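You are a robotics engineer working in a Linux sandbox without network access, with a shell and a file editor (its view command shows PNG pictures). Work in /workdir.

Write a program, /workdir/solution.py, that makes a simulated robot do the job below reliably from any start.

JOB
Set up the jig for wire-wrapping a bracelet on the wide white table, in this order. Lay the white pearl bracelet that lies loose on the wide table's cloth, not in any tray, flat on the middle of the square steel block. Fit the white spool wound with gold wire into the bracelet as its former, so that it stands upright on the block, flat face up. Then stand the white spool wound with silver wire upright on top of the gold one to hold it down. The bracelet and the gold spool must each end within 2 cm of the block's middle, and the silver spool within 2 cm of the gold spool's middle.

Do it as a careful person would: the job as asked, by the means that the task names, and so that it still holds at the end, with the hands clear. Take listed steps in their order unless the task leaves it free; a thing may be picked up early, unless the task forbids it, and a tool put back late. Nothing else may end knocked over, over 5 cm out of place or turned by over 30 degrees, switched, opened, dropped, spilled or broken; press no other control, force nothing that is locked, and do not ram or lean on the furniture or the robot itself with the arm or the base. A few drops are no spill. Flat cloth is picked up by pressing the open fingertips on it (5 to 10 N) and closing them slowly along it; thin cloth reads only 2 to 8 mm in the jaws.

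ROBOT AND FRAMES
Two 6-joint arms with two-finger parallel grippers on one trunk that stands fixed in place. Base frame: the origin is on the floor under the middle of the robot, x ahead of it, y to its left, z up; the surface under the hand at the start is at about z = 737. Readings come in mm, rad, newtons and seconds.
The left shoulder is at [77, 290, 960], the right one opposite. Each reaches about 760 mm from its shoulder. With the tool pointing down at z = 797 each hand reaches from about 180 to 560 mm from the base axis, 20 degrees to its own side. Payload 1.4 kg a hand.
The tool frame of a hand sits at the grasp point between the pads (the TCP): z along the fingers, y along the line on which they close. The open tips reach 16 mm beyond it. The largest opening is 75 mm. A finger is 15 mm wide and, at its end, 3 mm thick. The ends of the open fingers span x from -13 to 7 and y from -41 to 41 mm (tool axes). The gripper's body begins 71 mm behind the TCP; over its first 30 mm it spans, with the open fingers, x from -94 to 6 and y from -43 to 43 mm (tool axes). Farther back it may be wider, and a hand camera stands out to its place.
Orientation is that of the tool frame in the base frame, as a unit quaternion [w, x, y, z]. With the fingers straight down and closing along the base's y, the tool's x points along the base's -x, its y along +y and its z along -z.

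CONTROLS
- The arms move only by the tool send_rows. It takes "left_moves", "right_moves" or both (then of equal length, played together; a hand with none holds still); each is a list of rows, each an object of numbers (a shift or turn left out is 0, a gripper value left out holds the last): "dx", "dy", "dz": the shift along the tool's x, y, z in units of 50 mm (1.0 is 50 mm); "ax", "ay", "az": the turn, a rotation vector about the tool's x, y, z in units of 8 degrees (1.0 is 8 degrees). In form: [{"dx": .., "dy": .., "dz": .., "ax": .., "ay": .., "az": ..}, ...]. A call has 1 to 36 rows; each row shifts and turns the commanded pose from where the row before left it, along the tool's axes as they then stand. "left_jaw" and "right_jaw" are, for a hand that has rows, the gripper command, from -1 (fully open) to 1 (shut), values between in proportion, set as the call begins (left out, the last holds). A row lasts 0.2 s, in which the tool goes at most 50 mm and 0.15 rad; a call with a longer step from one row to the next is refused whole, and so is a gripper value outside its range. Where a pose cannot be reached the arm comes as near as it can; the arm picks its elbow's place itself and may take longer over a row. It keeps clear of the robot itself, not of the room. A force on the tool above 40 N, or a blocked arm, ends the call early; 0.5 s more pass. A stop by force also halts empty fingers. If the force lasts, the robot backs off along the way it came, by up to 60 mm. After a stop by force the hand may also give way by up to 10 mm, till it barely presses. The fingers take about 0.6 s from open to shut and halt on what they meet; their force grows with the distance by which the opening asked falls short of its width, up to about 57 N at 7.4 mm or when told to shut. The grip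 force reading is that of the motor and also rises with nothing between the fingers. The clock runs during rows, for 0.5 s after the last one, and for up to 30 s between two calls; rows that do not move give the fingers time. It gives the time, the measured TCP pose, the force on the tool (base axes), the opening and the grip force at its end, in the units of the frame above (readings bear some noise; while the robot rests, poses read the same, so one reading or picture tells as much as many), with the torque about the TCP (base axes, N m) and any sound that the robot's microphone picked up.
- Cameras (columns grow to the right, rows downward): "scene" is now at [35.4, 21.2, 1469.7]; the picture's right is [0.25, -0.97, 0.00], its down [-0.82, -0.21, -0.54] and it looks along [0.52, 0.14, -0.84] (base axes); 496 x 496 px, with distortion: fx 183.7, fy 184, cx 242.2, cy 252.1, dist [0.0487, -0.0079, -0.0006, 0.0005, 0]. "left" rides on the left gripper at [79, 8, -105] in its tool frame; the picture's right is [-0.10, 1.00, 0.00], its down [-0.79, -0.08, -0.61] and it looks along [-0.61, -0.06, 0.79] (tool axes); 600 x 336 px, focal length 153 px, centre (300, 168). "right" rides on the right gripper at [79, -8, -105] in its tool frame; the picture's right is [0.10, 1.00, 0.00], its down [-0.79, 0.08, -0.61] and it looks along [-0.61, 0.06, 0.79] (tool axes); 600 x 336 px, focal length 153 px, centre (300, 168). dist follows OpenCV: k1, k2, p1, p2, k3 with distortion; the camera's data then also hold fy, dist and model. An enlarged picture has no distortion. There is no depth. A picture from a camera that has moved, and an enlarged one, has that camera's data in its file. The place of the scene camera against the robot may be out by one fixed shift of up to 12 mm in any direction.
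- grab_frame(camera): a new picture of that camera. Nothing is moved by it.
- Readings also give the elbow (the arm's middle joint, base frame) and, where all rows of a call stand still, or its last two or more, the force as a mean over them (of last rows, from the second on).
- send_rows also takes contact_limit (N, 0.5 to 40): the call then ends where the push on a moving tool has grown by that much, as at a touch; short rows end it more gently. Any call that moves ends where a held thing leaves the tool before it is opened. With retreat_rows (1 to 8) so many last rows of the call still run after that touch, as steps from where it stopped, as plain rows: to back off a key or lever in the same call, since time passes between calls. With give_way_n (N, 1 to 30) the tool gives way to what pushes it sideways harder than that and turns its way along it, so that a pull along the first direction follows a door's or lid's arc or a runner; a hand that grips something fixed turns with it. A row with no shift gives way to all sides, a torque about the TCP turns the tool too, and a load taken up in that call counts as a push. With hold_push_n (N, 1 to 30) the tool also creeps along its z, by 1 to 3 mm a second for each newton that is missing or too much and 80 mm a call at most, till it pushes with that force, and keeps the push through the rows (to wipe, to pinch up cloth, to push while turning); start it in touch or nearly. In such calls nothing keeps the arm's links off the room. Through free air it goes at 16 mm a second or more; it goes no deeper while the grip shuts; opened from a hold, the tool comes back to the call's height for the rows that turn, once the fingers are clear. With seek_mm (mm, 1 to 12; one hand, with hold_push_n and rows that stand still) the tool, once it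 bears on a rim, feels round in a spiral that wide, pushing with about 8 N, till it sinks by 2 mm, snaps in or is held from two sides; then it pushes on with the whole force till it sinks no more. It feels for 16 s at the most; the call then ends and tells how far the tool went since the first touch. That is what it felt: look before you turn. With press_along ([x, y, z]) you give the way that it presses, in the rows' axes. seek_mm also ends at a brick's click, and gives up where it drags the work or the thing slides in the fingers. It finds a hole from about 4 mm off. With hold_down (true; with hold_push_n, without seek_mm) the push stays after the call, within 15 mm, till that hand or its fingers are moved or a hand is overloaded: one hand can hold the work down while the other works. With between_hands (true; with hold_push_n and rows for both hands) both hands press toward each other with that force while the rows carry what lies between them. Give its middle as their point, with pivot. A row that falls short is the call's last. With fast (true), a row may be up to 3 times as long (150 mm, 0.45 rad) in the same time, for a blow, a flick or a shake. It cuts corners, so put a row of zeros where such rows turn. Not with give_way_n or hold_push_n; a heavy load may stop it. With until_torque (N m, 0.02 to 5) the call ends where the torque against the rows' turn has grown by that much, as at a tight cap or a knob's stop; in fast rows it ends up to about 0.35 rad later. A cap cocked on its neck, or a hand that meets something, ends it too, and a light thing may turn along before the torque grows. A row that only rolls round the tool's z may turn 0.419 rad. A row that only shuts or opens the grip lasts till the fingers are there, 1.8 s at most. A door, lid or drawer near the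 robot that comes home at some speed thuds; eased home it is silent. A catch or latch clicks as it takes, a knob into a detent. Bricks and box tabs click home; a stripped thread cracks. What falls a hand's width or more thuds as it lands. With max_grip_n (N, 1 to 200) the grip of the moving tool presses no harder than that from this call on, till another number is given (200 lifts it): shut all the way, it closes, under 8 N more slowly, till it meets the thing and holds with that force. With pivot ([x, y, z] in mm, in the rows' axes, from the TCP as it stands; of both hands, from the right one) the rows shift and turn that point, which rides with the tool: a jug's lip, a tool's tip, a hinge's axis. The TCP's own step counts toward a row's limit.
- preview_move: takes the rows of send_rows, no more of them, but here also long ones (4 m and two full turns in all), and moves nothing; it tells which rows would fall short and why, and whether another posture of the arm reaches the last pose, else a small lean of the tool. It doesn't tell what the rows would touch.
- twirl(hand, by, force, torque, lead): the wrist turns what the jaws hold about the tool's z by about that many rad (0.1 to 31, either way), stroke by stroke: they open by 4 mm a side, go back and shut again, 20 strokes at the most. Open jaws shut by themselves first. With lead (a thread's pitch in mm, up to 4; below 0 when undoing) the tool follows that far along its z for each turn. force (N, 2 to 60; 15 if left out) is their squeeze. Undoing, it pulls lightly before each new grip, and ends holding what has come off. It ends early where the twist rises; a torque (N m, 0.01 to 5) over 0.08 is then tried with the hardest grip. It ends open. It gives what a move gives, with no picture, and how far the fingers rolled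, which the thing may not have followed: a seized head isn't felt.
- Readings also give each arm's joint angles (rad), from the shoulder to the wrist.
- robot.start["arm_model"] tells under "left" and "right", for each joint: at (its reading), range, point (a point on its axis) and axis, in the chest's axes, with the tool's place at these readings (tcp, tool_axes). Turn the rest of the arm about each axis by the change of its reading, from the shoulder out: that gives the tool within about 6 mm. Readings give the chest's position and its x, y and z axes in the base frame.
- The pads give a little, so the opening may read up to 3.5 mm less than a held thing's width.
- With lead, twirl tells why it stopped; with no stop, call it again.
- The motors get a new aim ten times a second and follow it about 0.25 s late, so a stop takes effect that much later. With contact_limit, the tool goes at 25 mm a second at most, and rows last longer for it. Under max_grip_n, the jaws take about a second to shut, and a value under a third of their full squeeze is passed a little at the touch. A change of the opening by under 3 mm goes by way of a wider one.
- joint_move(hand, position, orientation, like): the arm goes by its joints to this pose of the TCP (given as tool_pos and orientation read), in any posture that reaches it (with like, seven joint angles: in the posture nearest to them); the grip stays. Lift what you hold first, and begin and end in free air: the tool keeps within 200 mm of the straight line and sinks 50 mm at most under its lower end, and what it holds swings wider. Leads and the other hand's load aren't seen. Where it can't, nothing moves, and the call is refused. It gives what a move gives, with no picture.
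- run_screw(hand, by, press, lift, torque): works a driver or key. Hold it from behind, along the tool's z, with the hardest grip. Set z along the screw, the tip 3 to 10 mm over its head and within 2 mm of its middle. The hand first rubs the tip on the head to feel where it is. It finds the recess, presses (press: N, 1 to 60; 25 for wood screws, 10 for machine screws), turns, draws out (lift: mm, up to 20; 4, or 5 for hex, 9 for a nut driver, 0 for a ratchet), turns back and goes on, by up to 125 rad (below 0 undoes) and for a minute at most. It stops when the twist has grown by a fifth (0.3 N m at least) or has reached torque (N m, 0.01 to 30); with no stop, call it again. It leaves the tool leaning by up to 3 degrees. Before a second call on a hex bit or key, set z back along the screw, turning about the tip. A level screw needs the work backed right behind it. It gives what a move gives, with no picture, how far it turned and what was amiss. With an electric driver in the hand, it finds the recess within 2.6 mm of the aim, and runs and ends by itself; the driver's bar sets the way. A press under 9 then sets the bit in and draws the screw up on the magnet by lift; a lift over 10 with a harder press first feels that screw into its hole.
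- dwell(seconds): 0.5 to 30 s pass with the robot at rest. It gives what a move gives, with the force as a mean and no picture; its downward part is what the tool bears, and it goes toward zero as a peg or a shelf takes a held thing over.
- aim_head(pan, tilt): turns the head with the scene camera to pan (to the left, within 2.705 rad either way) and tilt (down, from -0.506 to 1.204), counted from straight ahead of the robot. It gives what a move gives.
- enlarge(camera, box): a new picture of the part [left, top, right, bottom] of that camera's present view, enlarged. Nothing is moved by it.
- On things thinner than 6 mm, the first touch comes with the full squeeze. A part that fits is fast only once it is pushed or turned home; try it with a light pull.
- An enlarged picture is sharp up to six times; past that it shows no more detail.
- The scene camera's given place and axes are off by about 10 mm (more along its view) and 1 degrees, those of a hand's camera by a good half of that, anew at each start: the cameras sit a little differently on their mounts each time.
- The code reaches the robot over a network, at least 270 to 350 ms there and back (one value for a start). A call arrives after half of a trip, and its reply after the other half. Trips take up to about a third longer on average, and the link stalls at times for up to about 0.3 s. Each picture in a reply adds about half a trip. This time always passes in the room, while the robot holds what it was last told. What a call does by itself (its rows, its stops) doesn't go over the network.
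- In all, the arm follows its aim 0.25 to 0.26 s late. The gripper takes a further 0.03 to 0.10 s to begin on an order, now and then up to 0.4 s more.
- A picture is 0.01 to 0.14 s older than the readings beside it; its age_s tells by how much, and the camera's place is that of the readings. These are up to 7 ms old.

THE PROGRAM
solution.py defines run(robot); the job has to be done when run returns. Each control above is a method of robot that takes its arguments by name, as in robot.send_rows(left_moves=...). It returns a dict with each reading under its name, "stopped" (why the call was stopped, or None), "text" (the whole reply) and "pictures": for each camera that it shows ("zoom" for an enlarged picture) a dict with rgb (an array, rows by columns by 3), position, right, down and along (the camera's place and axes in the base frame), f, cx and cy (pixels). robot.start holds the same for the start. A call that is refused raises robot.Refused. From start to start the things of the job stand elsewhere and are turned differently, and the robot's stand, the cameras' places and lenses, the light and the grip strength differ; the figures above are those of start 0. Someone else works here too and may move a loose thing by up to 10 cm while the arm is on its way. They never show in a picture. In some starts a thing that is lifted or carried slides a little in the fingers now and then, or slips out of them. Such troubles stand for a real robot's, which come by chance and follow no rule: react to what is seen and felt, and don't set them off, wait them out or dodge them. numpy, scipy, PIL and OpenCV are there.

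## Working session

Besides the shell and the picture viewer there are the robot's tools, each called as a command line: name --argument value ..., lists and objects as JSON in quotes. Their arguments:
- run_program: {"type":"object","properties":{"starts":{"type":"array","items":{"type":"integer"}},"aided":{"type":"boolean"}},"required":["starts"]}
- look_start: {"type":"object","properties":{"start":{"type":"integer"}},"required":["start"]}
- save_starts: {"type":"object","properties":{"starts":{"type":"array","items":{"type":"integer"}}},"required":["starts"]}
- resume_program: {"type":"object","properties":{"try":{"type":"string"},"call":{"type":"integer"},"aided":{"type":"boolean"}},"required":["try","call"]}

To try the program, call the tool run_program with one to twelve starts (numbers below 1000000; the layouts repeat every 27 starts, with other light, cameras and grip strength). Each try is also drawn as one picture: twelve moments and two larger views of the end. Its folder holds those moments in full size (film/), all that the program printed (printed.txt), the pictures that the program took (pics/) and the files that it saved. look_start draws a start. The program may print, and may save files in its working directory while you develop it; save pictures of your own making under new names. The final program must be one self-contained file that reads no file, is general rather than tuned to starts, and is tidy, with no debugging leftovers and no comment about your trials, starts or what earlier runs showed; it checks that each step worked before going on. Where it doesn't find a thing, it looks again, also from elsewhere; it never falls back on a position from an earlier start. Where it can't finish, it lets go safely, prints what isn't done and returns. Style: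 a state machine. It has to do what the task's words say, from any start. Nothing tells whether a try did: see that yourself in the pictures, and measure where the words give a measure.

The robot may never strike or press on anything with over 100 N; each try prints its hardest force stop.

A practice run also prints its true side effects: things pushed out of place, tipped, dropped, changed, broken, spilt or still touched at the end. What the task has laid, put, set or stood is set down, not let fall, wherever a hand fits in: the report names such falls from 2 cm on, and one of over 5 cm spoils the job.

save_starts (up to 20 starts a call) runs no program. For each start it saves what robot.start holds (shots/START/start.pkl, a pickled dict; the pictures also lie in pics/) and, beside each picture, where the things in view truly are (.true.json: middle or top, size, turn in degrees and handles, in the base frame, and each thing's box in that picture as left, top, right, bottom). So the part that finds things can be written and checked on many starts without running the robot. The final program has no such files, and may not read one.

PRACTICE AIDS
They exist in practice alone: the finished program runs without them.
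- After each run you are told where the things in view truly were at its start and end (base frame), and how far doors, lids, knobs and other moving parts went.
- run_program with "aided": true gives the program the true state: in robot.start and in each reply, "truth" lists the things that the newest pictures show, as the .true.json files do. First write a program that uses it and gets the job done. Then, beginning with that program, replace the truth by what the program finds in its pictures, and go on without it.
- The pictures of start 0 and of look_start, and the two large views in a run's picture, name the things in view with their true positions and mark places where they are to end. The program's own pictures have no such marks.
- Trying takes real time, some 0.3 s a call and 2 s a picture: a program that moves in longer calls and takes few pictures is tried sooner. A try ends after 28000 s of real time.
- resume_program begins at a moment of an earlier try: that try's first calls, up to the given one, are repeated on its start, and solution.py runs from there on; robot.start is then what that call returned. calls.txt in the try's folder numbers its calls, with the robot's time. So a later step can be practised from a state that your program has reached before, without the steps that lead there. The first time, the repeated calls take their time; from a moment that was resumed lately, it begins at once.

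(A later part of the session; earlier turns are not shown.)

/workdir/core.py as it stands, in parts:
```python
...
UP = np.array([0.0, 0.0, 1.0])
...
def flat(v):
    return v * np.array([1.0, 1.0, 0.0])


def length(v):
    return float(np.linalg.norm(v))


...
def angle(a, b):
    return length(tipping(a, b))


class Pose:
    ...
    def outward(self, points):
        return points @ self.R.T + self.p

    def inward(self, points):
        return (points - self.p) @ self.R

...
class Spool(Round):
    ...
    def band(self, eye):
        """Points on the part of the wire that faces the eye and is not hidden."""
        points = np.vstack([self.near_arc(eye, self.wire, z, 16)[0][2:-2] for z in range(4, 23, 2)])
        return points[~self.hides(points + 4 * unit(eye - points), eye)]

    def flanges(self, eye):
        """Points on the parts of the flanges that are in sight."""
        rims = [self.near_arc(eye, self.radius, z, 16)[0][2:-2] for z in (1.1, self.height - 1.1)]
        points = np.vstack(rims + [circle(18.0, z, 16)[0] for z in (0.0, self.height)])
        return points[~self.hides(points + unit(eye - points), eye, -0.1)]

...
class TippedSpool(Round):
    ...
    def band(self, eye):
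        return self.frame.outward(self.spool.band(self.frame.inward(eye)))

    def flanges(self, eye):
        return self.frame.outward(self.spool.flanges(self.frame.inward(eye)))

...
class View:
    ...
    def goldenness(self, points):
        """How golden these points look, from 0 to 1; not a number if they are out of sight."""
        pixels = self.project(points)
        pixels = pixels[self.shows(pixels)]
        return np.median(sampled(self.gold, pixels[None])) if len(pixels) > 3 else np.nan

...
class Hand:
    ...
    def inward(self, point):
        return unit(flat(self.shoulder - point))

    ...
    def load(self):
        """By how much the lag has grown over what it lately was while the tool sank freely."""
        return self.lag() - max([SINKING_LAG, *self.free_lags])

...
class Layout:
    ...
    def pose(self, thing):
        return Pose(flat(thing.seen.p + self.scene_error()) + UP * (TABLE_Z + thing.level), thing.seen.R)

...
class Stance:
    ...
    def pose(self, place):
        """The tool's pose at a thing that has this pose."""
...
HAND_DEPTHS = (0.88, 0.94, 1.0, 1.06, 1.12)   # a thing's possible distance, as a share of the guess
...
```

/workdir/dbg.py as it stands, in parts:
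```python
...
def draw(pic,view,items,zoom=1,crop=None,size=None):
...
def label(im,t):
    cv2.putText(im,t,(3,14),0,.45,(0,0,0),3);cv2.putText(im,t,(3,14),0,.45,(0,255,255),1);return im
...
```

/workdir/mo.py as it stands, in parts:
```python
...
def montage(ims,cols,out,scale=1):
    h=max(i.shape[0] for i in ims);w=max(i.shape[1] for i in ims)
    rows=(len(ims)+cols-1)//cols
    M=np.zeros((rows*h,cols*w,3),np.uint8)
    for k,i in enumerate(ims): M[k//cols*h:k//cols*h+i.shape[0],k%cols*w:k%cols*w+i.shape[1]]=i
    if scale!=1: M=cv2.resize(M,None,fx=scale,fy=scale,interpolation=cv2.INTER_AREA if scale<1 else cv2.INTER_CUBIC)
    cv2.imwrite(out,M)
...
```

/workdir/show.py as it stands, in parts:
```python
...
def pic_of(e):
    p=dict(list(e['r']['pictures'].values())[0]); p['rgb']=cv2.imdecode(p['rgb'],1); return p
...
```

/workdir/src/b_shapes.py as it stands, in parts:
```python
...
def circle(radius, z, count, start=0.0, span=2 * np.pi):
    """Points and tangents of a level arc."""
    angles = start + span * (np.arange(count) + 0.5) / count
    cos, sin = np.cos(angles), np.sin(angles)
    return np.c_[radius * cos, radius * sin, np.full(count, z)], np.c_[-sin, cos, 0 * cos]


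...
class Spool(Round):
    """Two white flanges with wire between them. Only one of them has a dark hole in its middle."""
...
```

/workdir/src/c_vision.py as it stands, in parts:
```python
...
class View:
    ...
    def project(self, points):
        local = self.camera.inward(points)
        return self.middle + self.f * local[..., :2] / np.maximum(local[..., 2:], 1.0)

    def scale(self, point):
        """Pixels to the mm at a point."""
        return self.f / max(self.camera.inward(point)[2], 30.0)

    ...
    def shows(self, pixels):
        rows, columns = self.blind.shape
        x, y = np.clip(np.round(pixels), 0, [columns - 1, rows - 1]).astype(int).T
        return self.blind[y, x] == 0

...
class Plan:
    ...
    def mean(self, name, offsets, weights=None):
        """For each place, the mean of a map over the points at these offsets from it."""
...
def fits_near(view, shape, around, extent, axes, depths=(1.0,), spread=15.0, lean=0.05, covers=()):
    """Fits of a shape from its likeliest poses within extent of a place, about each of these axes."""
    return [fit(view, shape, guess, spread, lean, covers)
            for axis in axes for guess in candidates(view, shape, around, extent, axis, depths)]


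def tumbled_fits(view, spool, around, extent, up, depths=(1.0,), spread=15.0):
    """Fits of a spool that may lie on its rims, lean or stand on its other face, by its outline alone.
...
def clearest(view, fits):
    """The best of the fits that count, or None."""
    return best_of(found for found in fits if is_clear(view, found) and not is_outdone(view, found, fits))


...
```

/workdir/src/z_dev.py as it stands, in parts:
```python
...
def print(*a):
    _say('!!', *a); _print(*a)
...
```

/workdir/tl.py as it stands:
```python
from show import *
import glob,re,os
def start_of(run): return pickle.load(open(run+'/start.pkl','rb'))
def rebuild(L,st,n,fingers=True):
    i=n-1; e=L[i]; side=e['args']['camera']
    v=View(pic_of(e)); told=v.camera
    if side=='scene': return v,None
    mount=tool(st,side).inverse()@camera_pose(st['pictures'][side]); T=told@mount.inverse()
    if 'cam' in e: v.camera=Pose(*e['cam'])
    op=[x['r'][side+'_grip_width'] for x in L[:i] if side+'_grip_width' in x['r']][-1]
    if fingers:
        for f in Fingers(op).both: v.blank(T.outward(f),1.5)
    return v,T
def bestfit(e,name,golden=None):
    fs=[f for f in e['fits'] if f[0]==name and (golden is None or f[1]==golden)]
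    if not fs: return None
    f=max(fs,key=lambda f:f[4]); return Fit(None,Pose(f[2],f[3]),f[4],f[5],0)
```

```bash
cd /workdir && cat > t_set4.py <<'E'
from t_set3 import *
cur=None; ims=[]
for c in sorted(C,key=lambda c:(c['run'],c['n'])):
    if any(f['good'] and f['clear'] for f in c['fs']) or not c['tr']: continue
    d=length(flat(np.array(c['tr'][0])-c['around']))
    if d>(190 if c['wide']>300 else 60): continue
    if cur!=c['run']: cur=c['run']; L=load(cur); st=start_of(cur)
    v,T=rebuild(L,st,c['n']); tp=np.array(c['tr'][0],float)
    sh=v.shows(v.project(tp+circle(28,0,16)[0])).mean()
    if sh<0.6: continue
    sp=Spool(c['golden']); fs=tumbled_fits(v,sp,flat(tp)+UP*745,45.,UP,HAND_DEPTHS)+fits_near(v,sp,flat(tp)+UP*745,45.,[UP],HAND_DEPTHS); b=clearest(v,fs)
    print(c['run'][5:],c['n'],'G' if c['golden'] else 'S',c['tr'],f'd {d:.0f} wide {c["wide"]} shown {sh:.1f} scale {v.scale(tp):.1f}', '| centred:',b and (type(b.shape).__name__,round(b.quality,2),b.pose.p))
    if not b: ims.append(label(draw(pic_of(L[c['n']-1]),v,[],crop=(tp,60),size=240),f"{c['run'][5:]} {c['n']}"))
montage(ims,6,'v/m.png',1.0)
E
python t_set4.py
```

```text
028_start0 148 G ([532.0, -83.0, 758.0], 180) d 56 wide 540 shown 1.0 scale 0.8 | centred: None
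028_start2 190 G ([480.0, 172.0, 776.0], 113) d 134 wide 475 shown 1.0 scale 1.3 | centred: ('Spool', np.float64(0.45), array([490. , 175.6, 768.1]))
028_start2 249 G ([311.0, -2.0, 758.0], 180) d 144 wide 464 shown 1.0 scale 1.1 | centred: ('OverturnedSpool', np.float64(0.45), array([303.7,  -2.8, 734.9]))
028_start22 195 G ([380.0, -92.0, 773.0], 90) d 116 wide 473 shown 1.0 scale 1.5 | centred: ('FallenSpool', np.float64(0.38), array([382.6, -94.7, 739.7]))
028_start22 208 G ([380.0, -92.0, 773.0], 90) d 37 wide 196 shown 1.0 scale 2.8 | centred: ('FallenSpool', np.float64(0.45), array([ 372.7, -107. ,  750.2]))
028_start22 250 G ([380.0, -92.0, 773.0], 90) d 77 wide 490 shown 1.0 scale 1.1 | centred: None
028_start39 180 G ([542.0, 41.0, 770.0], 31) d 59 wide 232 shown 1.0 scale 2.5 | centred: None
028_start39 221 G ([528.0, -39.0, 773.0], 90) d 22 wide 218 shown 1.0 scale 2.2 | centred: None
028_start39 223 G ([528.0, -39.0, 773.0], 90) d 45 wide 540 shown 1.0 scale 0.9 | centred: None
028_start4 192 G ([430.0, 64.0, 758.0], 180) d 107 wide 468 shown 1.0 scale 0.7 | centred: None
029_start0 146 G ([531.0, -103.0, 758.0], 180) d 48 wide 540 shown 1.0 scale 0.8 | centred: None
029_start0 222 G ([501.0, -65.0, 773.0], 90) d 156 wide 490 shown 0.9 scale 0.9 | centred: ('FallenSpool', np.float64(0.57), array([500.2, -64. , 736.6]))
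029_start4 138 G ([391.0, 46.0, 773.0], 90) d 139 wide 532 shown 1.0 scale 1.3 | centred: ('FallenSpool', np.float64(0.42), array([387.4,  48. , 740.7]))
029_start6 107 G ([562.0, 34.0, 773.0], 90) d 109 wide 540 shown 0.8 scale 1.7 | centred: ('FallenSpool', np.float64(0.56), array([565.3,  36.7, 745.1]))
030_start0 427 S ([538.0, -103.0, 758.0], 180) d 139 wide 493 shown 0.7 scale 0.7 | centred: ('Spool', np.float64(0.41), array([ 537. , -101.6,  732.2]))
030_start0 442 S ([538.0, -103.0, 758.0], 180) d 9 wide 224 shown 1.0 scale 2.8 | centred: None
030_start0 444 S ([538.0, -103.0, 758.0], 180) d 36 wide 540 shown 1.0 scale 1.1 | centred: None
030_start2 447 S ([452.0, 54.0, 792.0], 38) d 44 wide 184 shown 1.0 scale 2.8 | centred: None
030_start2 449 S ([452.0, 54.0, 792.0], 38) d 43 wide 456 shown 1.0 scale 1.1 | centred: None
030_start22 116 G ([393.0, -94.0, 773.0], 90) d 102 wide 506 shown 1.0 scale 1.5 | centred: ('FallenSpool', np.float64(0.43), array([395.7, -96.1, 739.9]))
030_start22 129 G ([393.0, -94.0, 773.0], 90) d 38 wide 196 shown 1.0 scale 2.8 | centred: None
030_start22 131 G ([393.0, -94.0, 773.0], 90) d 97 wide 499 shown 1.0 scale 1.1 | centred: None
030_start22 225 G ([379.0, -125.0, 758.0], 180) d 19 wide 233 shown 1.0 scale 2.8 | centred: ('OverturnedSpool', np.float64(0.42), array([ 376.4, -139.5,  750.2]))
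030_start22 415 S ([454.0, 111.0, 758.0], 180) d 120 wide 483 shown 1.0 scale 1.2 | centred: ('OverturnedSpool', np.float64(0.4), array([450.9, 100.7, 737.7]))
030_start22 432 S ([454.0, 111.0, 758.0], 180) d 118 wide 540 shown 1.0 scale 1.1 | centred: None
030_start22 452 S ([454.0, 111.0, 758.0], 180) d 121 wide 358 shown 1.0 scale 0.7 | centred: ('OverturnedSpool', np.float64(0.39), array([440.8, 105.6, 753.6]))
030_start22 466 S ([454.0, 111.0, 758.0], 180) d 121 wide 362 shown 1.0 scale 0.7 | centred: ('OverturnedSpool', np.float64(0.39), array([439.9, 102.8, 756.3]))
030_start22 487 S ([454.0, 111.0, 758.0], 180) d 118 wide 374 shown 0.8 scale 0.7 | centred: ('Spool', np.float64(0.34), array([448.4, 118.3, 740.7]))
030_start22 782 S ([431.0, 159.0, 758.0], 180) d 173 wide 540 shown 0.6 scale 1.4 | centred: None
030_start22 795 S ([431.0, 159.0, 758.0], 180) d 170 wide 388 shown 1.0 scale 0.7 | centred: ('OverturnedSpool', np.float64(0.38), array([431.9, 146. , 738.5]))
030_start22 804 S ([431.0, 159.0, 758.0], 180) d 169 wide 352 shown 1.0 scale 1.4 | centred: ('OverturnedSpool', np.float64(0.37), array([428.2, 151.9, 745. ]))
```

View /workdir/v/m.png

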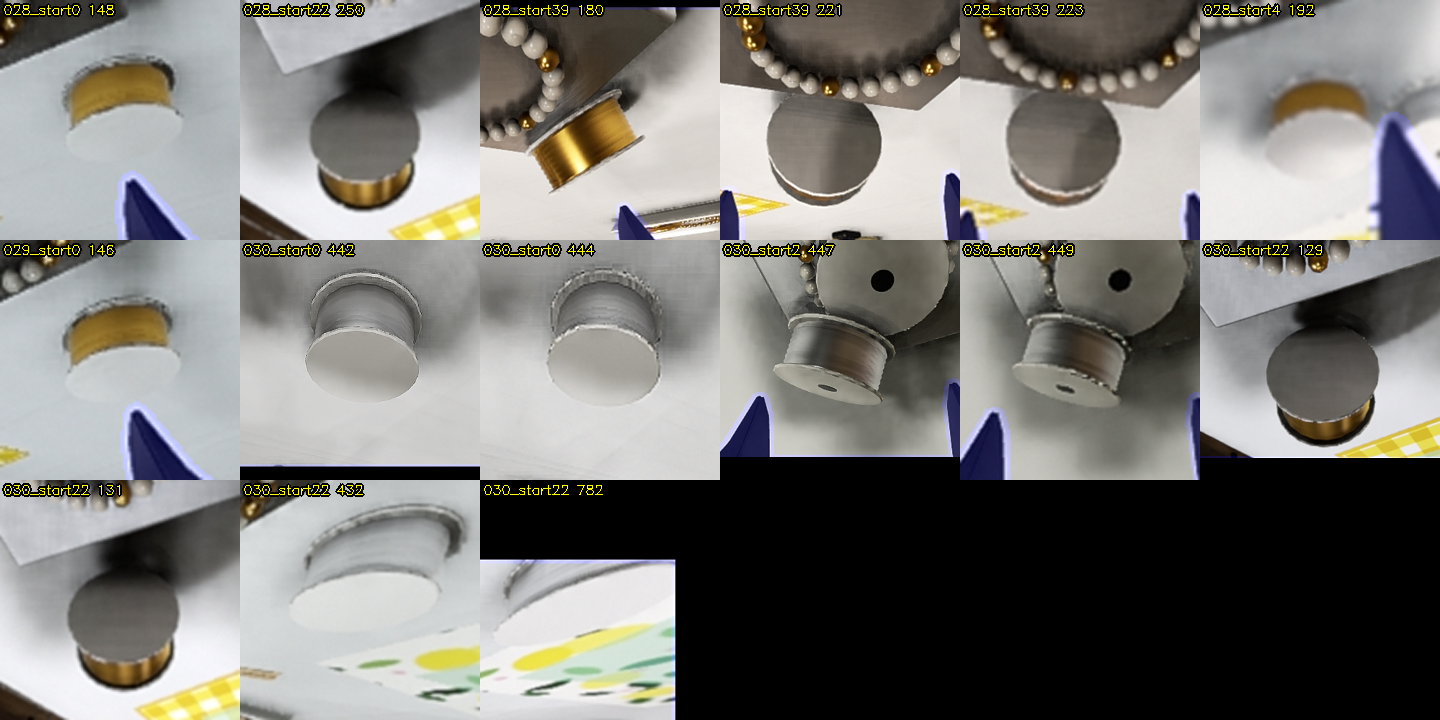

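```bash
cd /workdir && cat > t_set5.py <<'E'
from t_set3 import *
import core
want=[('028_start0',148),('028_start22',250),('028_start39',180),('028_start39',221),('029_start0',146),('030_start0',442),('030_start0',444),('030_start2',447),('030_start2',449),('030_start22',129),('030_start22',131),('030_start22',432)]
log=[]; _f=core.fit
def f2(*a,**k):
    r=_f(*a,**k); log.append(r); return r
core.fit=f2; ims=[]; cur=None
for run,n in want:
    c=[c for c in C if c['run']=='runs/'+run and c['n']==n][0]
    if cur!=c['run']: cur=c['run']; L=load(cur); st=start_of(cur)
    v,T=rebuild(L,st,n); tp=np.array(c['tr'][0],float); log.clear()
    core.tumbled_fits(v,Spool(c['golden']),flat(tp)+UP*745,45.,UP,HAND_DEPTHS)
    near=[f for f in log if length(f.pose.outward(UP*f.shape.height/2)-tp)<45]
    near.sort(key=lambda f:-f.quality)
    print(run,n,c['tr'])
    for f in near[:2]:
        e=f.pose.inward(v.camera.p)
        print('    ',type(f.shape).__name__[:4],f'q{f.quality:.2f} w{f.weakest:.2f} s{f.seen:.2f}',f.pose.outward(UP*f.shape.height/2),round(np.degrees(angle(f.pose.axis,UP))),'wire %.2f'%v.goldenness(f.pose.outward(f.shape.band(e))),'fl %.2f'%v.goldenness(f.pose.outward(f.shape.flanges(e))))
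    ims.append(label(draw(pic_of(L[n-1]),v,[(f.shape,f.pose) for f in near[:1]],crop=(tp,55),size=240),f"{run} {n}"))
montage(ims,6,'v/m.png',1.0)
E
python t_set5.py
```

```text
028_start0 148 ([532.0, -83.0, 758.0], 180)
     Over q0.36 w0.04 s1.00 [511.8 -73.3 777.3] 67 wire nan fl 0.01
     Over q0.32 w0.22 s1.00 [533.5 -83.2 752.1] 2 wire 1.00 fl 0.02
028_start22 250 ([380.0, -92.0, 773.0], 90)
     Over q0.67 w0.32 s1.00 [ 374.4 -104.9  778.6] 48 wire nan fl 0.11
     Over q0.35 w0.07 s1.00 [ 363.8 -126.7  764.1] 49 wire nan fl 0.09
028_start39 180 ([542.0, 41.0, 770.0], 31)
     Over q0.41 w0.24 s1.00 [542.8  31.4 780. ] 31 wire 1.00 fl 0.06
     Spoo q0.41 w0.23 s1.00 [543.   31.3 780. ] 31 wire 1.00 fl 0.06
028_start39 221 ([528.0, -39.0, 773.0], 90)
     Fall q0.13 w0.05 s1.00 [516.6 -53.7 770.5] 5 wire 0.11 fl 0.11
     Fall q0.13 w0.04 s1.00 [518.9 -25.9 785.7] 1 wire 0.14 fl 0.11
029_start0 146 ([531.0, -103.0, 758.0], 180)
     Over q0.33 w0.27 s1.00 [ 535.3 -106.5  750.2] 2 wire 1.00 fl 0.05
     Over q0.32 w0.29 s1.00 [ 534.6 -106.2  750.8] 1 wire 1.00 fl 0.05
030_start0 442 ([538.0, -103.0, 758.0], 180)
     Over q0.29 w0.09 s1.00 [ 533.8 -104.9  783.6] 66 wire nan fl 0.00
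     Over q0.26 w0.20 s1.00 [ 529.2 -105.9  756.2] 8 wire 0.02 fl 0.04
030_start0 444 ([538.0, -103.0, 758.0], 180)
     Spoo q0.42 w0.33 s1.00 [ 538.9 -100.8  750. ] 3 wire 0.01 fl 0.03
     Over q0.26 w0.17 s1.00 [ 530.7 -104.7  755.6] 7 wire 0.02 fl 0.03
030_start2 447 ([452.0, 54.0, 792.0], 38)
     Over q0.31 w0.15 s1.00 [456.4  39.5 792.2] 45 wire nan fl 0.04
     Over q0.31 w0.24 s0.90 [442.1  89.7 767.6] 51 wire 0.11 fl 0.12
030_start2 449 ([452.0, 54.0, 792.0], 38)
030_start22 129 ([393.0, -94.0, 773.0], 90)
     Fall q0.34 w0.23 s1.00 [ 381.7 -116.   775.8] 24 wire nan fl 0.12
     Fall q0.33 w0.09 s1.00 [ 377.2 -122.7  770.7] 8 wire 1.00 fl 0.11
030_start22 131 ([393.0, -94.0, 773.0], 90)
     Fall q0.33 w0.22 s1.00 [ 380.  -119.2  771.6] 5 wire 1.00 fl 0.10
     Over q0.31 w0.10 s1.00 [ 376.2 -126.4  767.2] 15 wire 0.11 fl 0.11
030_start22 432 ([454.0, 111.0, 758.0], 180)
     Over q0.21 w0.17 s1.00 [438.9  92.  771.3] 13 wire 0.00 fl 0.01
     Over q0.21 w0.17 s1.00 [437.   91.4 771.8] 11 wire 0.00 fl 0.01
```

View /workdir/v/m.png

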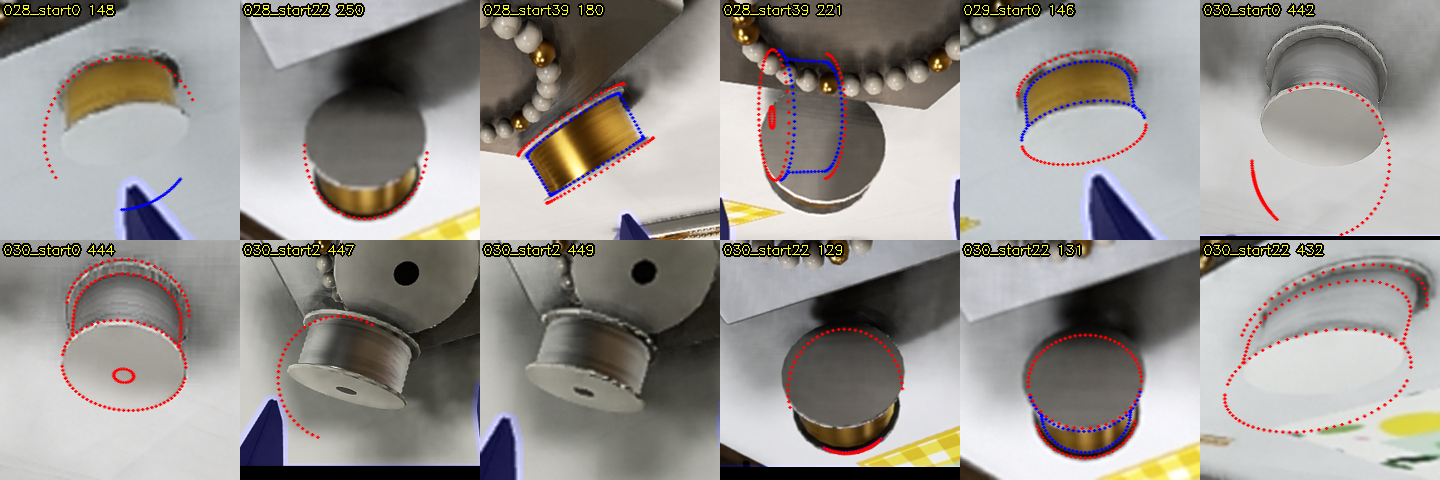

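```bash
cd /workdir && ls && cat build.sh && wc -l src/* && cat src/a_head.py src/b_shapes.py
```

```text
F.sh
bak
build.sh
cases.pkl
cases_0.pkl
cases_1.pkl
core.py
dbg.py
e1.py
e2.py
e3.py
e4.py
e5.py
ed1.py
ed2.py
ed3.py
ed4.py
ed5.py
fails.py
fing.py
fing2.py
ins.py
ins2.py
kin0.py
kin1.py
kin2.py
kin3.py
kin4.py
kin5.py
kin6.py
lags.py
lib0.py
mk_surv.py
mo.py
mont.py
pics
plot.py
pr_lib.py
pr_play.py
pr_press.py
pr_tw.py
probe1.py
probe2.py
probe3.py
probe4.py
res.py
ringcases.pkl
runs
s0.txt
s1.txt
shots
show.py
slips.py
sm.py
solution.py
src
start0
surveys.pkl
t1.py
t2.py
t3.py
t4.py
t5.py
t6.py
t_bend.py
t_dims.py
t_drift.py
t_flip.py
t_fp.py
t_h2.py
t_h3.py
t_hand.py
t_held.py
t_hole.py
t_home.py
t_lean.py
t_mount.py
t_osc.py
t_rel.py
t_ring.py
t_ring2.py
t_s.py
t_s22.py
t_scene.py
t_set.py
t_set2.py
t_set3.py
t_set4.py
t_set5.py
t_slip.py
t_stop.py
t_sv.py
t_sv2.py
t_tilt.py
t_wheel.py
t_white.py
t_wire.py
t_yaw2.py
tab.py
tl.py
tr.py
v
view1.py
view2.py
yaws.py
#!/bin/bash
cd /workdir; cat src/[a-f]_*.py > core.py
if [ "$1" = final ]; then cp core.py solution.py; else cat core.py src/z_dev.py > solution.py; fi
   85 src/a_head.py
  276 src/b_shapes.py
  319 src/c_vision.py
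  242 src/d_hand.py
  238 src/e_plan.py
  596 src/f_job.py
   97 src/z_dev.py
 1853 total
"""Sets up the wire-wrapping jig: bracelet on the block, gold spool in it, silver spool on top.

The scene camera tells roughly where the things are. Each hand then measures them with its own
camera, by fitting their outlines to the edges in enlarged pictures, and steers the held thing
onto its seat by what it sees of both. Lengths are in mm and angles in rad.
"""
from collections import deque, namedtuple
from contextlib import suppress
from copy import copy

import cv2
import numpy as np
from scipy.spatial.transform import Rotation

UP = np.array([0.0, 0.0, 1.0])
TABLE_Z = 745.0


# ---------------------------------------------------------------- geometry

def turn(vector):
    """The rotation matrix of a rotation vector."""
    return Rotation.from_rotvec(vector).as_matrix()


def turn_vector(matrix):
    return Rotation.from_matrix(matrix).as_rotvec()


def unit(v):
    return v / np.maximum(np.linalg.norm(v, axis=-1, keepdims=True), 1e-9)


def flat(v):
    return v * np.array([1.0, 1.0, 0.0])


def length(v):
    return float(np.linalg.norm(v))


def tipping(a, b):
    """The shortest rotation vector that takes direction a to direction b."""
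    axis = np.cross(a, b)
    return unit(axis) * np.arctan2(length(axis), a @ b)


def angle(a, b):
    return length(tipping(a, b))


class Pose:
    """A place p and an orientation R."""

    def __init__(self, p, R=None):
        self.p = np.array(p, float)
        self.R = np.eye(3) if R is None else R

    def __matmul__(self, other):
        return Pose(self.outward(other.p), self.R @ other.R)

    def inverse(self):
        return Pose(-self.p @ self.R, self.R.T)

    def outward(self, points):
        return points @ self.R.T + self.p

    def inward(self, points):
        return (points - self.p) @ self.R

    def shifted(self, by):
        return Pose(self.p + by, self.R)

    def with_axis(self, axis):
        return self.turned(tipping(self.axis, axis), self.p)

    def turned(self, vector, about):
        R = turn(vector)
        return Pose(about + R @ (self.p - about), R @ self.R)

    @property
    def axis(self):
        return self.R[:, 2]


# ---------------------------------------------------------------- shapes
# A shape's origin is the middle of its underside. Its outline is a set of edge samples: a point,
# a tangent that keeps the inside on the viewer's left, the picture channel in which the edge
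# shows, and whether that channel rises (+1) or falls (-1) outward (0: either way).
# least_quality is what a fit needs in order to count, from afar and from close by.

LIGHT, GOLD = 0, 1
Outline = namedtuple("Outline", "points tangents channel sign")


def samples(points, tangents, channel, sign):
    count = len(points)
    return Outline(points, tangents, np.full(count, channel), np.full(count, sign))


def joined(parts):
    return Outline(*(np.concatenate(column) for column in zip(*parts)))


def chosen(outline, keep):
    return Outline(*(column[keep] for column in outline))


def moved(outline, pose):
    return outline._replace(points=pose.outward(outline.points), tangents=outline.tangents @ pose.R.T)


def circle(radius, z, count, start=0.0, span=2 * np.pi):
    """Points and tangents of a level arc."""
    angles = start + span * (np.arange(count) + 0.5) / count
    cos, sin = np.cos(angles), np.sin(angles)
    return np.c_[radius * cos, radius * sin, np.full(count, z)], np.c_[-sin, cos, 0 * cos]


def line(a, b, count):
    a, b = np.array(a, float), np.array(b, float)
    share = (np.arange(count)[:, None] + 0.5) / count
    return a + share * (b - a), np.tile(unit(b - a), (count, 1))


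def behind_cylinder(points, eye, radius, low, high):
    """Which points an upright cylinder round the z axis hides from the eye."""
    ray = unit(eye - points)
    rise = np.where(np.abs(ray[:, 2]) < 1e-6, 1e-6, ray[:, 2])
    ends = np.sort([(low - points[:, 2]) / rise, (high - points[:, 2]) / rise], axis=0)
    first = np.maximum(ends[0], 0.0)
    nearest = -np.sum(flat(points) * ray, axis=1) / (np.sum(flat(ray) ** 2, axis=1) + 1e-9)
    inside = points + ray * np.clip(nearest, first, np.maximum(first, ends[1]))[:, None]
    return (ends[1] > first) & (np.linalg.norm(flat(inside), axis=1) < radius)


class Round:
    """A shape that is round as seen from above."""

    def spans(self, points, margin):
        return np.linalg.norm(flat(points), axis=1) < self.radius + margin


class Bracelet(Round):
    """A ring of 26 beads, every fifth one golden."""

    height, radius, string, bead = 8.0, 37.0, 33.2, 3.7
    face = height / 2
    turns = np.radians(np.arange(0, 360, 5))
    least_quality, swell = (0.19, 0.33), 0.3
    beads = circle(string, face, 26)[0]
    golden = np.arange(26) % 5 == 0

    def hides(self, points, eye, margin=0.0):
        ray = unit(eye - points)
        to_bead = self.beads[None] - points[:, None]
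        ahead = np.einsum("pbk,pk->pb", to_bead, ray)
        aside = np.sum(to_bead ** 2, axis=2) - ahead ** 2
        return np.any((ahead > 0) & (aside < (self.bead + margin) ** 2), axis=1)

    def outline(self, eye, coarse):
        rim, along = circle(self.bead, 0.0, 14)
        parts = []
        for middle, golden in zip(self.beads, self.golden):
            if golden or not coarse:
                toward = unit(eye - middle)
                right = unit(np.cross(UP, toward))
                axes = np.array([right, np.cross(toward, right), toward])
                parts.append(samples(middle + rim @ axes, along @ axes, GOLD if golden else LIGHT, -1))
        outline = joined(parts)
        lifted = outline.points + 0.5 * unit(eye - outline.points)
        return chosen(outline, ~self.hides(lifted, eye))

    def score(self, plan, yaw):
        beads = self.beads @ turn(UP * yaw).T
        plain = np.vstack([beads[~self.golden], circle(20, 0, 6)[0], circle(46, 0, 10)[0]])
        return plan.mean("gold", beads[self.golden]) - 1.5 * plan.mean("gold", plain)


class Spool(Round):
    """Two white flanges with wire between them. Only one of them has a dark hole in its middle."""

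    height, radius, flange, wire, hole = 26.0, 27.9, 2.2, 24.5, 4.6
    face, hole_up = height, True
    turns = [0.0]
    least_quality, swell = (0.2, 0.33), 0.01
    ways_up = Pose(np.zeros(3)), Pose(UP * height, np.diag([1.0, -1.0, -1.0]))

    def __init__(self, golden):
        self.golden = golden
        self.wire_edge = (GOLD, -1) if golden else (LIGHT, 0)

    def hides(self, points, eye, margin=0.0):
        return (behind_cylinder(points, eye, self.wire + margin, 0.0, self.height)
                | behind_cylinder(points, eye, self.radius + margin, -margin, self.flange)
                | behind_cylinder(points, eye, self.radius + margin,
                                  self.height - self.flange, self.height + margin))

    def near_arc(self, eye, radius, z, count):
        half = np.arccos(min(radius / max(length(flat(eye)), 1e-6), 0.9))
        return circle(radius, z, count, np.arctan2(eye[1], eye[0]) - half, 2 * half)

    def flange_edges(self, eye, coarse, fallen):
        """The edges round the flange faces that look up at the eye. Rims are bright if it has fallen."""
        if eye[2] > self.height - self.flange:
            away = np.arctan2(-eye[1], -eye[0])
            yield samples(*circle(self.radius, self.height, 36, away - 1.7, 3.4), LIGHT, 0)
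            yield samples(*self.near_arc(eye, self.radius, self.height - self.flange, 30),
                          *((GOLD, 1) if self.golden else (LIGHT, -1)))
            if fallen:
                yield samples(*self.near_arc(eye, self.radius, self.height, 20), LIGHT, 1)
        if eye[2] > self.flange:
            if self.golden or not (coarse and fallen):
                yield samples(*self.near_arc(eye, self.wire, self.flange, 30), *self.wire_edge)
            if fallen:
                yield samples(*self.near_arc(eye, self.radius, self.flange, 30), LIGHT, 1)
            elif not coarse:
                yield samples(*self.near_arc(eye, self.radius, 0.0, 30), LIGHT, -1)

    def outline(self, eye, coarse, fallen=False):
        left, right = flat(self.near_arc(eye, self.wire, 0.0, 200)[0][[0, -1]])
        low, high = UP * self.flange, UP * (self.height - self.flange)
        parts = [samples(*line(left + high, left + low, 12), *self.wire_edge),
                 samples(*line(right + low, right + high, 12), *self.wire_edge)]
        for way in self.ways_up:
            parts += [moved(part, way) for part in self.flange_edges(way.inward(eye), coarse, fallen)]
        if self.hole_up and unit(eye - UP * self.height)[2] > 0.05:
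            parts.append(samples(*circle(self.hole, self.height, 24), LIGHT, 1))
        outline = joined(parts)
        lifted = outline.points + 0.3 * unit(eye - outline.points)
        return chosen(outline, ~self.hides(lifted, eye, -0.1))

    def band(self, eye):
        """Points on the part of the wire that faces the eye and is not hidden."""
        points = np.vstack([self.near_arc(eye, self.wire, z, 16)[0][2:-2] for z in range(4, 23, 2)])
        return points[~self.hides(points + 4 * unit(eye - points), eye)]

    def flanges(self, eye):
        """Points on the parts of the flanges that are in sight."""
        rims = [self.near_arc(eye, self.radius, z, 16)[0][2:-2] for z in (1.1, self.height - 1.1)]
        points = np.vstack(rims + [circle(18.0, z, 16)[0] for z in (0.0, self.height)])
        return points[~self.hides(points + unit(eye - points), eye, -0.1)]

    def score(self, plan, yaw):
        face = np.vstack([circle(11, 0, 12)[0], circle(19, 0, 16)[0]])
        depth = plan.mean("light", face) - plan.mean("light", circle(2, 0, 4)[0])
        return (0.5 * self.hole_up * np.minimum(depth, 1.2) + 0.6 * plan.edges(*circle(self.radius, 0, 48))
                - plan.mean("colour", face) - plan.mean("rough", face))


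class OverturnedSpool(Spool):
    """A spool that stands on the flange with the hole."""

    hole_up = False


class TippedSpool(Round):
    """A spool that is tipped toward x by an angle."""

    height, radius, face = 55.0, 31.0, 27.5

    def __init__(self, spool, tilt):
        self.spool, self.golden = spool, spool.golden
        self.turns = np.radians(np.arange(0, 360 if tilt else 1, 10))
        R = turn([0.0, tilt, 0.0])
        self.frame = Pose(UP * self.face - R[:, 2] * spool.height / 2, R)   # the spool's own pose

    def outline(self, eye, coarse):
        fallen = isinstance(self, FallenSpool)
        return moved(self.spool.outline(self.frame.inward(eye), coarse, fallen), self.frame)

    def band(self, eye):
        return self.frame.outward(self.spool.band(self.frame.inward(eye)))

    def flanges(self, eye):
        return self.frame.outward(self.spool.flanges(self.frame.inward(eye)))

    def score(self, plan, yaw):
        pose = Pose(-UP * self.face, turn(UP * yaw))
        eye = pose.inward(plan.eye)
        outline = moved(self.outline(eye, False), pose)
        score = plan.edges(plan.flatten(outline.points[::2]), unit(plan.flatten(outline.tangents[::2])))
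        band = pose.outward(self.band(eye)[::3])
        if self.golden and len(band):
            score *= 0.3 + plan.mean("colour", plan.flatten(band))
        return score


class FallenSpool(TippedSpool):
    """A spool that has come to rest on its rims."""

    least_quality, swell = (0.35, 0.38), 0.01

    def __init__(self, spool):
        super().__init__(spool, np.pi / 2)


class Block:
    """The square steel block."""

    height, radius, half = 20.0, 71.0, 49.6
    face = height
    turns = np.radians(np.arange(0, 90, 5))
    least_quality, swell = (0.38, 0.42), 0.01
    corners = half * np.array([[1, -1, 0], [1, 1, 0], [-1, 1, 0], [-1, -1, 0]], float)

    def spans(self, points, margin):
        return np.abs(flat(points)).max(axis=1) < self.half + margin

    def sides(self):
        return zip(self.corners, np.roll(self.corners, -1, axis=0))

    def outline(self, eye, coarse):
        top = UP * (self.height - 0.4)
        facing = [eye @ unit(a + b) > self.half + 5 for a, b in self.sides()]
        parts = []
        for i, (a, b) in enumerate(self.sides()):
            parts.append(samples(*line(a + top, b + top, 24), LIGHT, 0))
            if facing[i] and not coarse:
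                parts.append(samples(*line(a, b, 12), LIGHT, 0))
            if facing[i] != facing[i - 1]:
                parts.append(samples(*line(a, a + top, 5), LIGHT, 0))
        return joined(parts)

    def score(self, plan, yaw):
        R = turn(UP * yaw)
        sides = [plan.edges(*line(R @ a, R @ b, 16)) for a, b in self.sides()]
        face = np.vstack([circle(42, 0, 12)[0], circle(56, 0, 12)[0]])
        return (np.mean(sides, axis=0) + np.min(sides, axis=0)) / 2 - plan.mean("colour", face)


class Fingers:
    """The two fingers at some opening, in the tool frame."""

    swell = 0.01
    # One finger as seen from the hand's camera; y is counted from its gripping face.
    contour = np.array([[-80, 4, -60], [-3.8, 0, 16.5], [7, 0, 16], [7.6, 2, 15.2],
                        [10, 6.2, -14.2], [10.9, 24.9, -60], [5, 40, -75]])

    def __init__(self, opening):
        one = self.contour + [0, opening / 2, 0]
        self.both = [one, (one * [1, -1, 1])[::-1]]

    def outline(self, eye, coarse):
        parts = []
        for contour in self.both:
            for a, b in zip(contour, contour[1:]):
                points, tangents = line(a, b, int(length(b - a) / 2) + 4)
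                parts.append(chosen(samples(points, -tangents, LIGHT, 1), points[:, 2] > -12))
        return joined(parts)

    def bulk(self):
        """Points on the fingers, the gripper's body and its camera, and the room that each needs."""
        edges = [line(a, b, 8)[0] for contour in self.both for a, b in zip(contour, contour[1:])]
        body = [line([x, -55, -71], [x, 55, -71], 8)[0] for x in (-94, -44, 6)]
        camera = [line([79 + x, -20, z - 105], [79 + x, 20, z - 105], 3)[0]
                  for x, z in ((16, 0), (0, 16), (12, -16))]
        points = np.vstack(edges + body + camera)
        return points, np.clip(0.25 * (8 - points[:, 2]), -2.0, 8.0)
```

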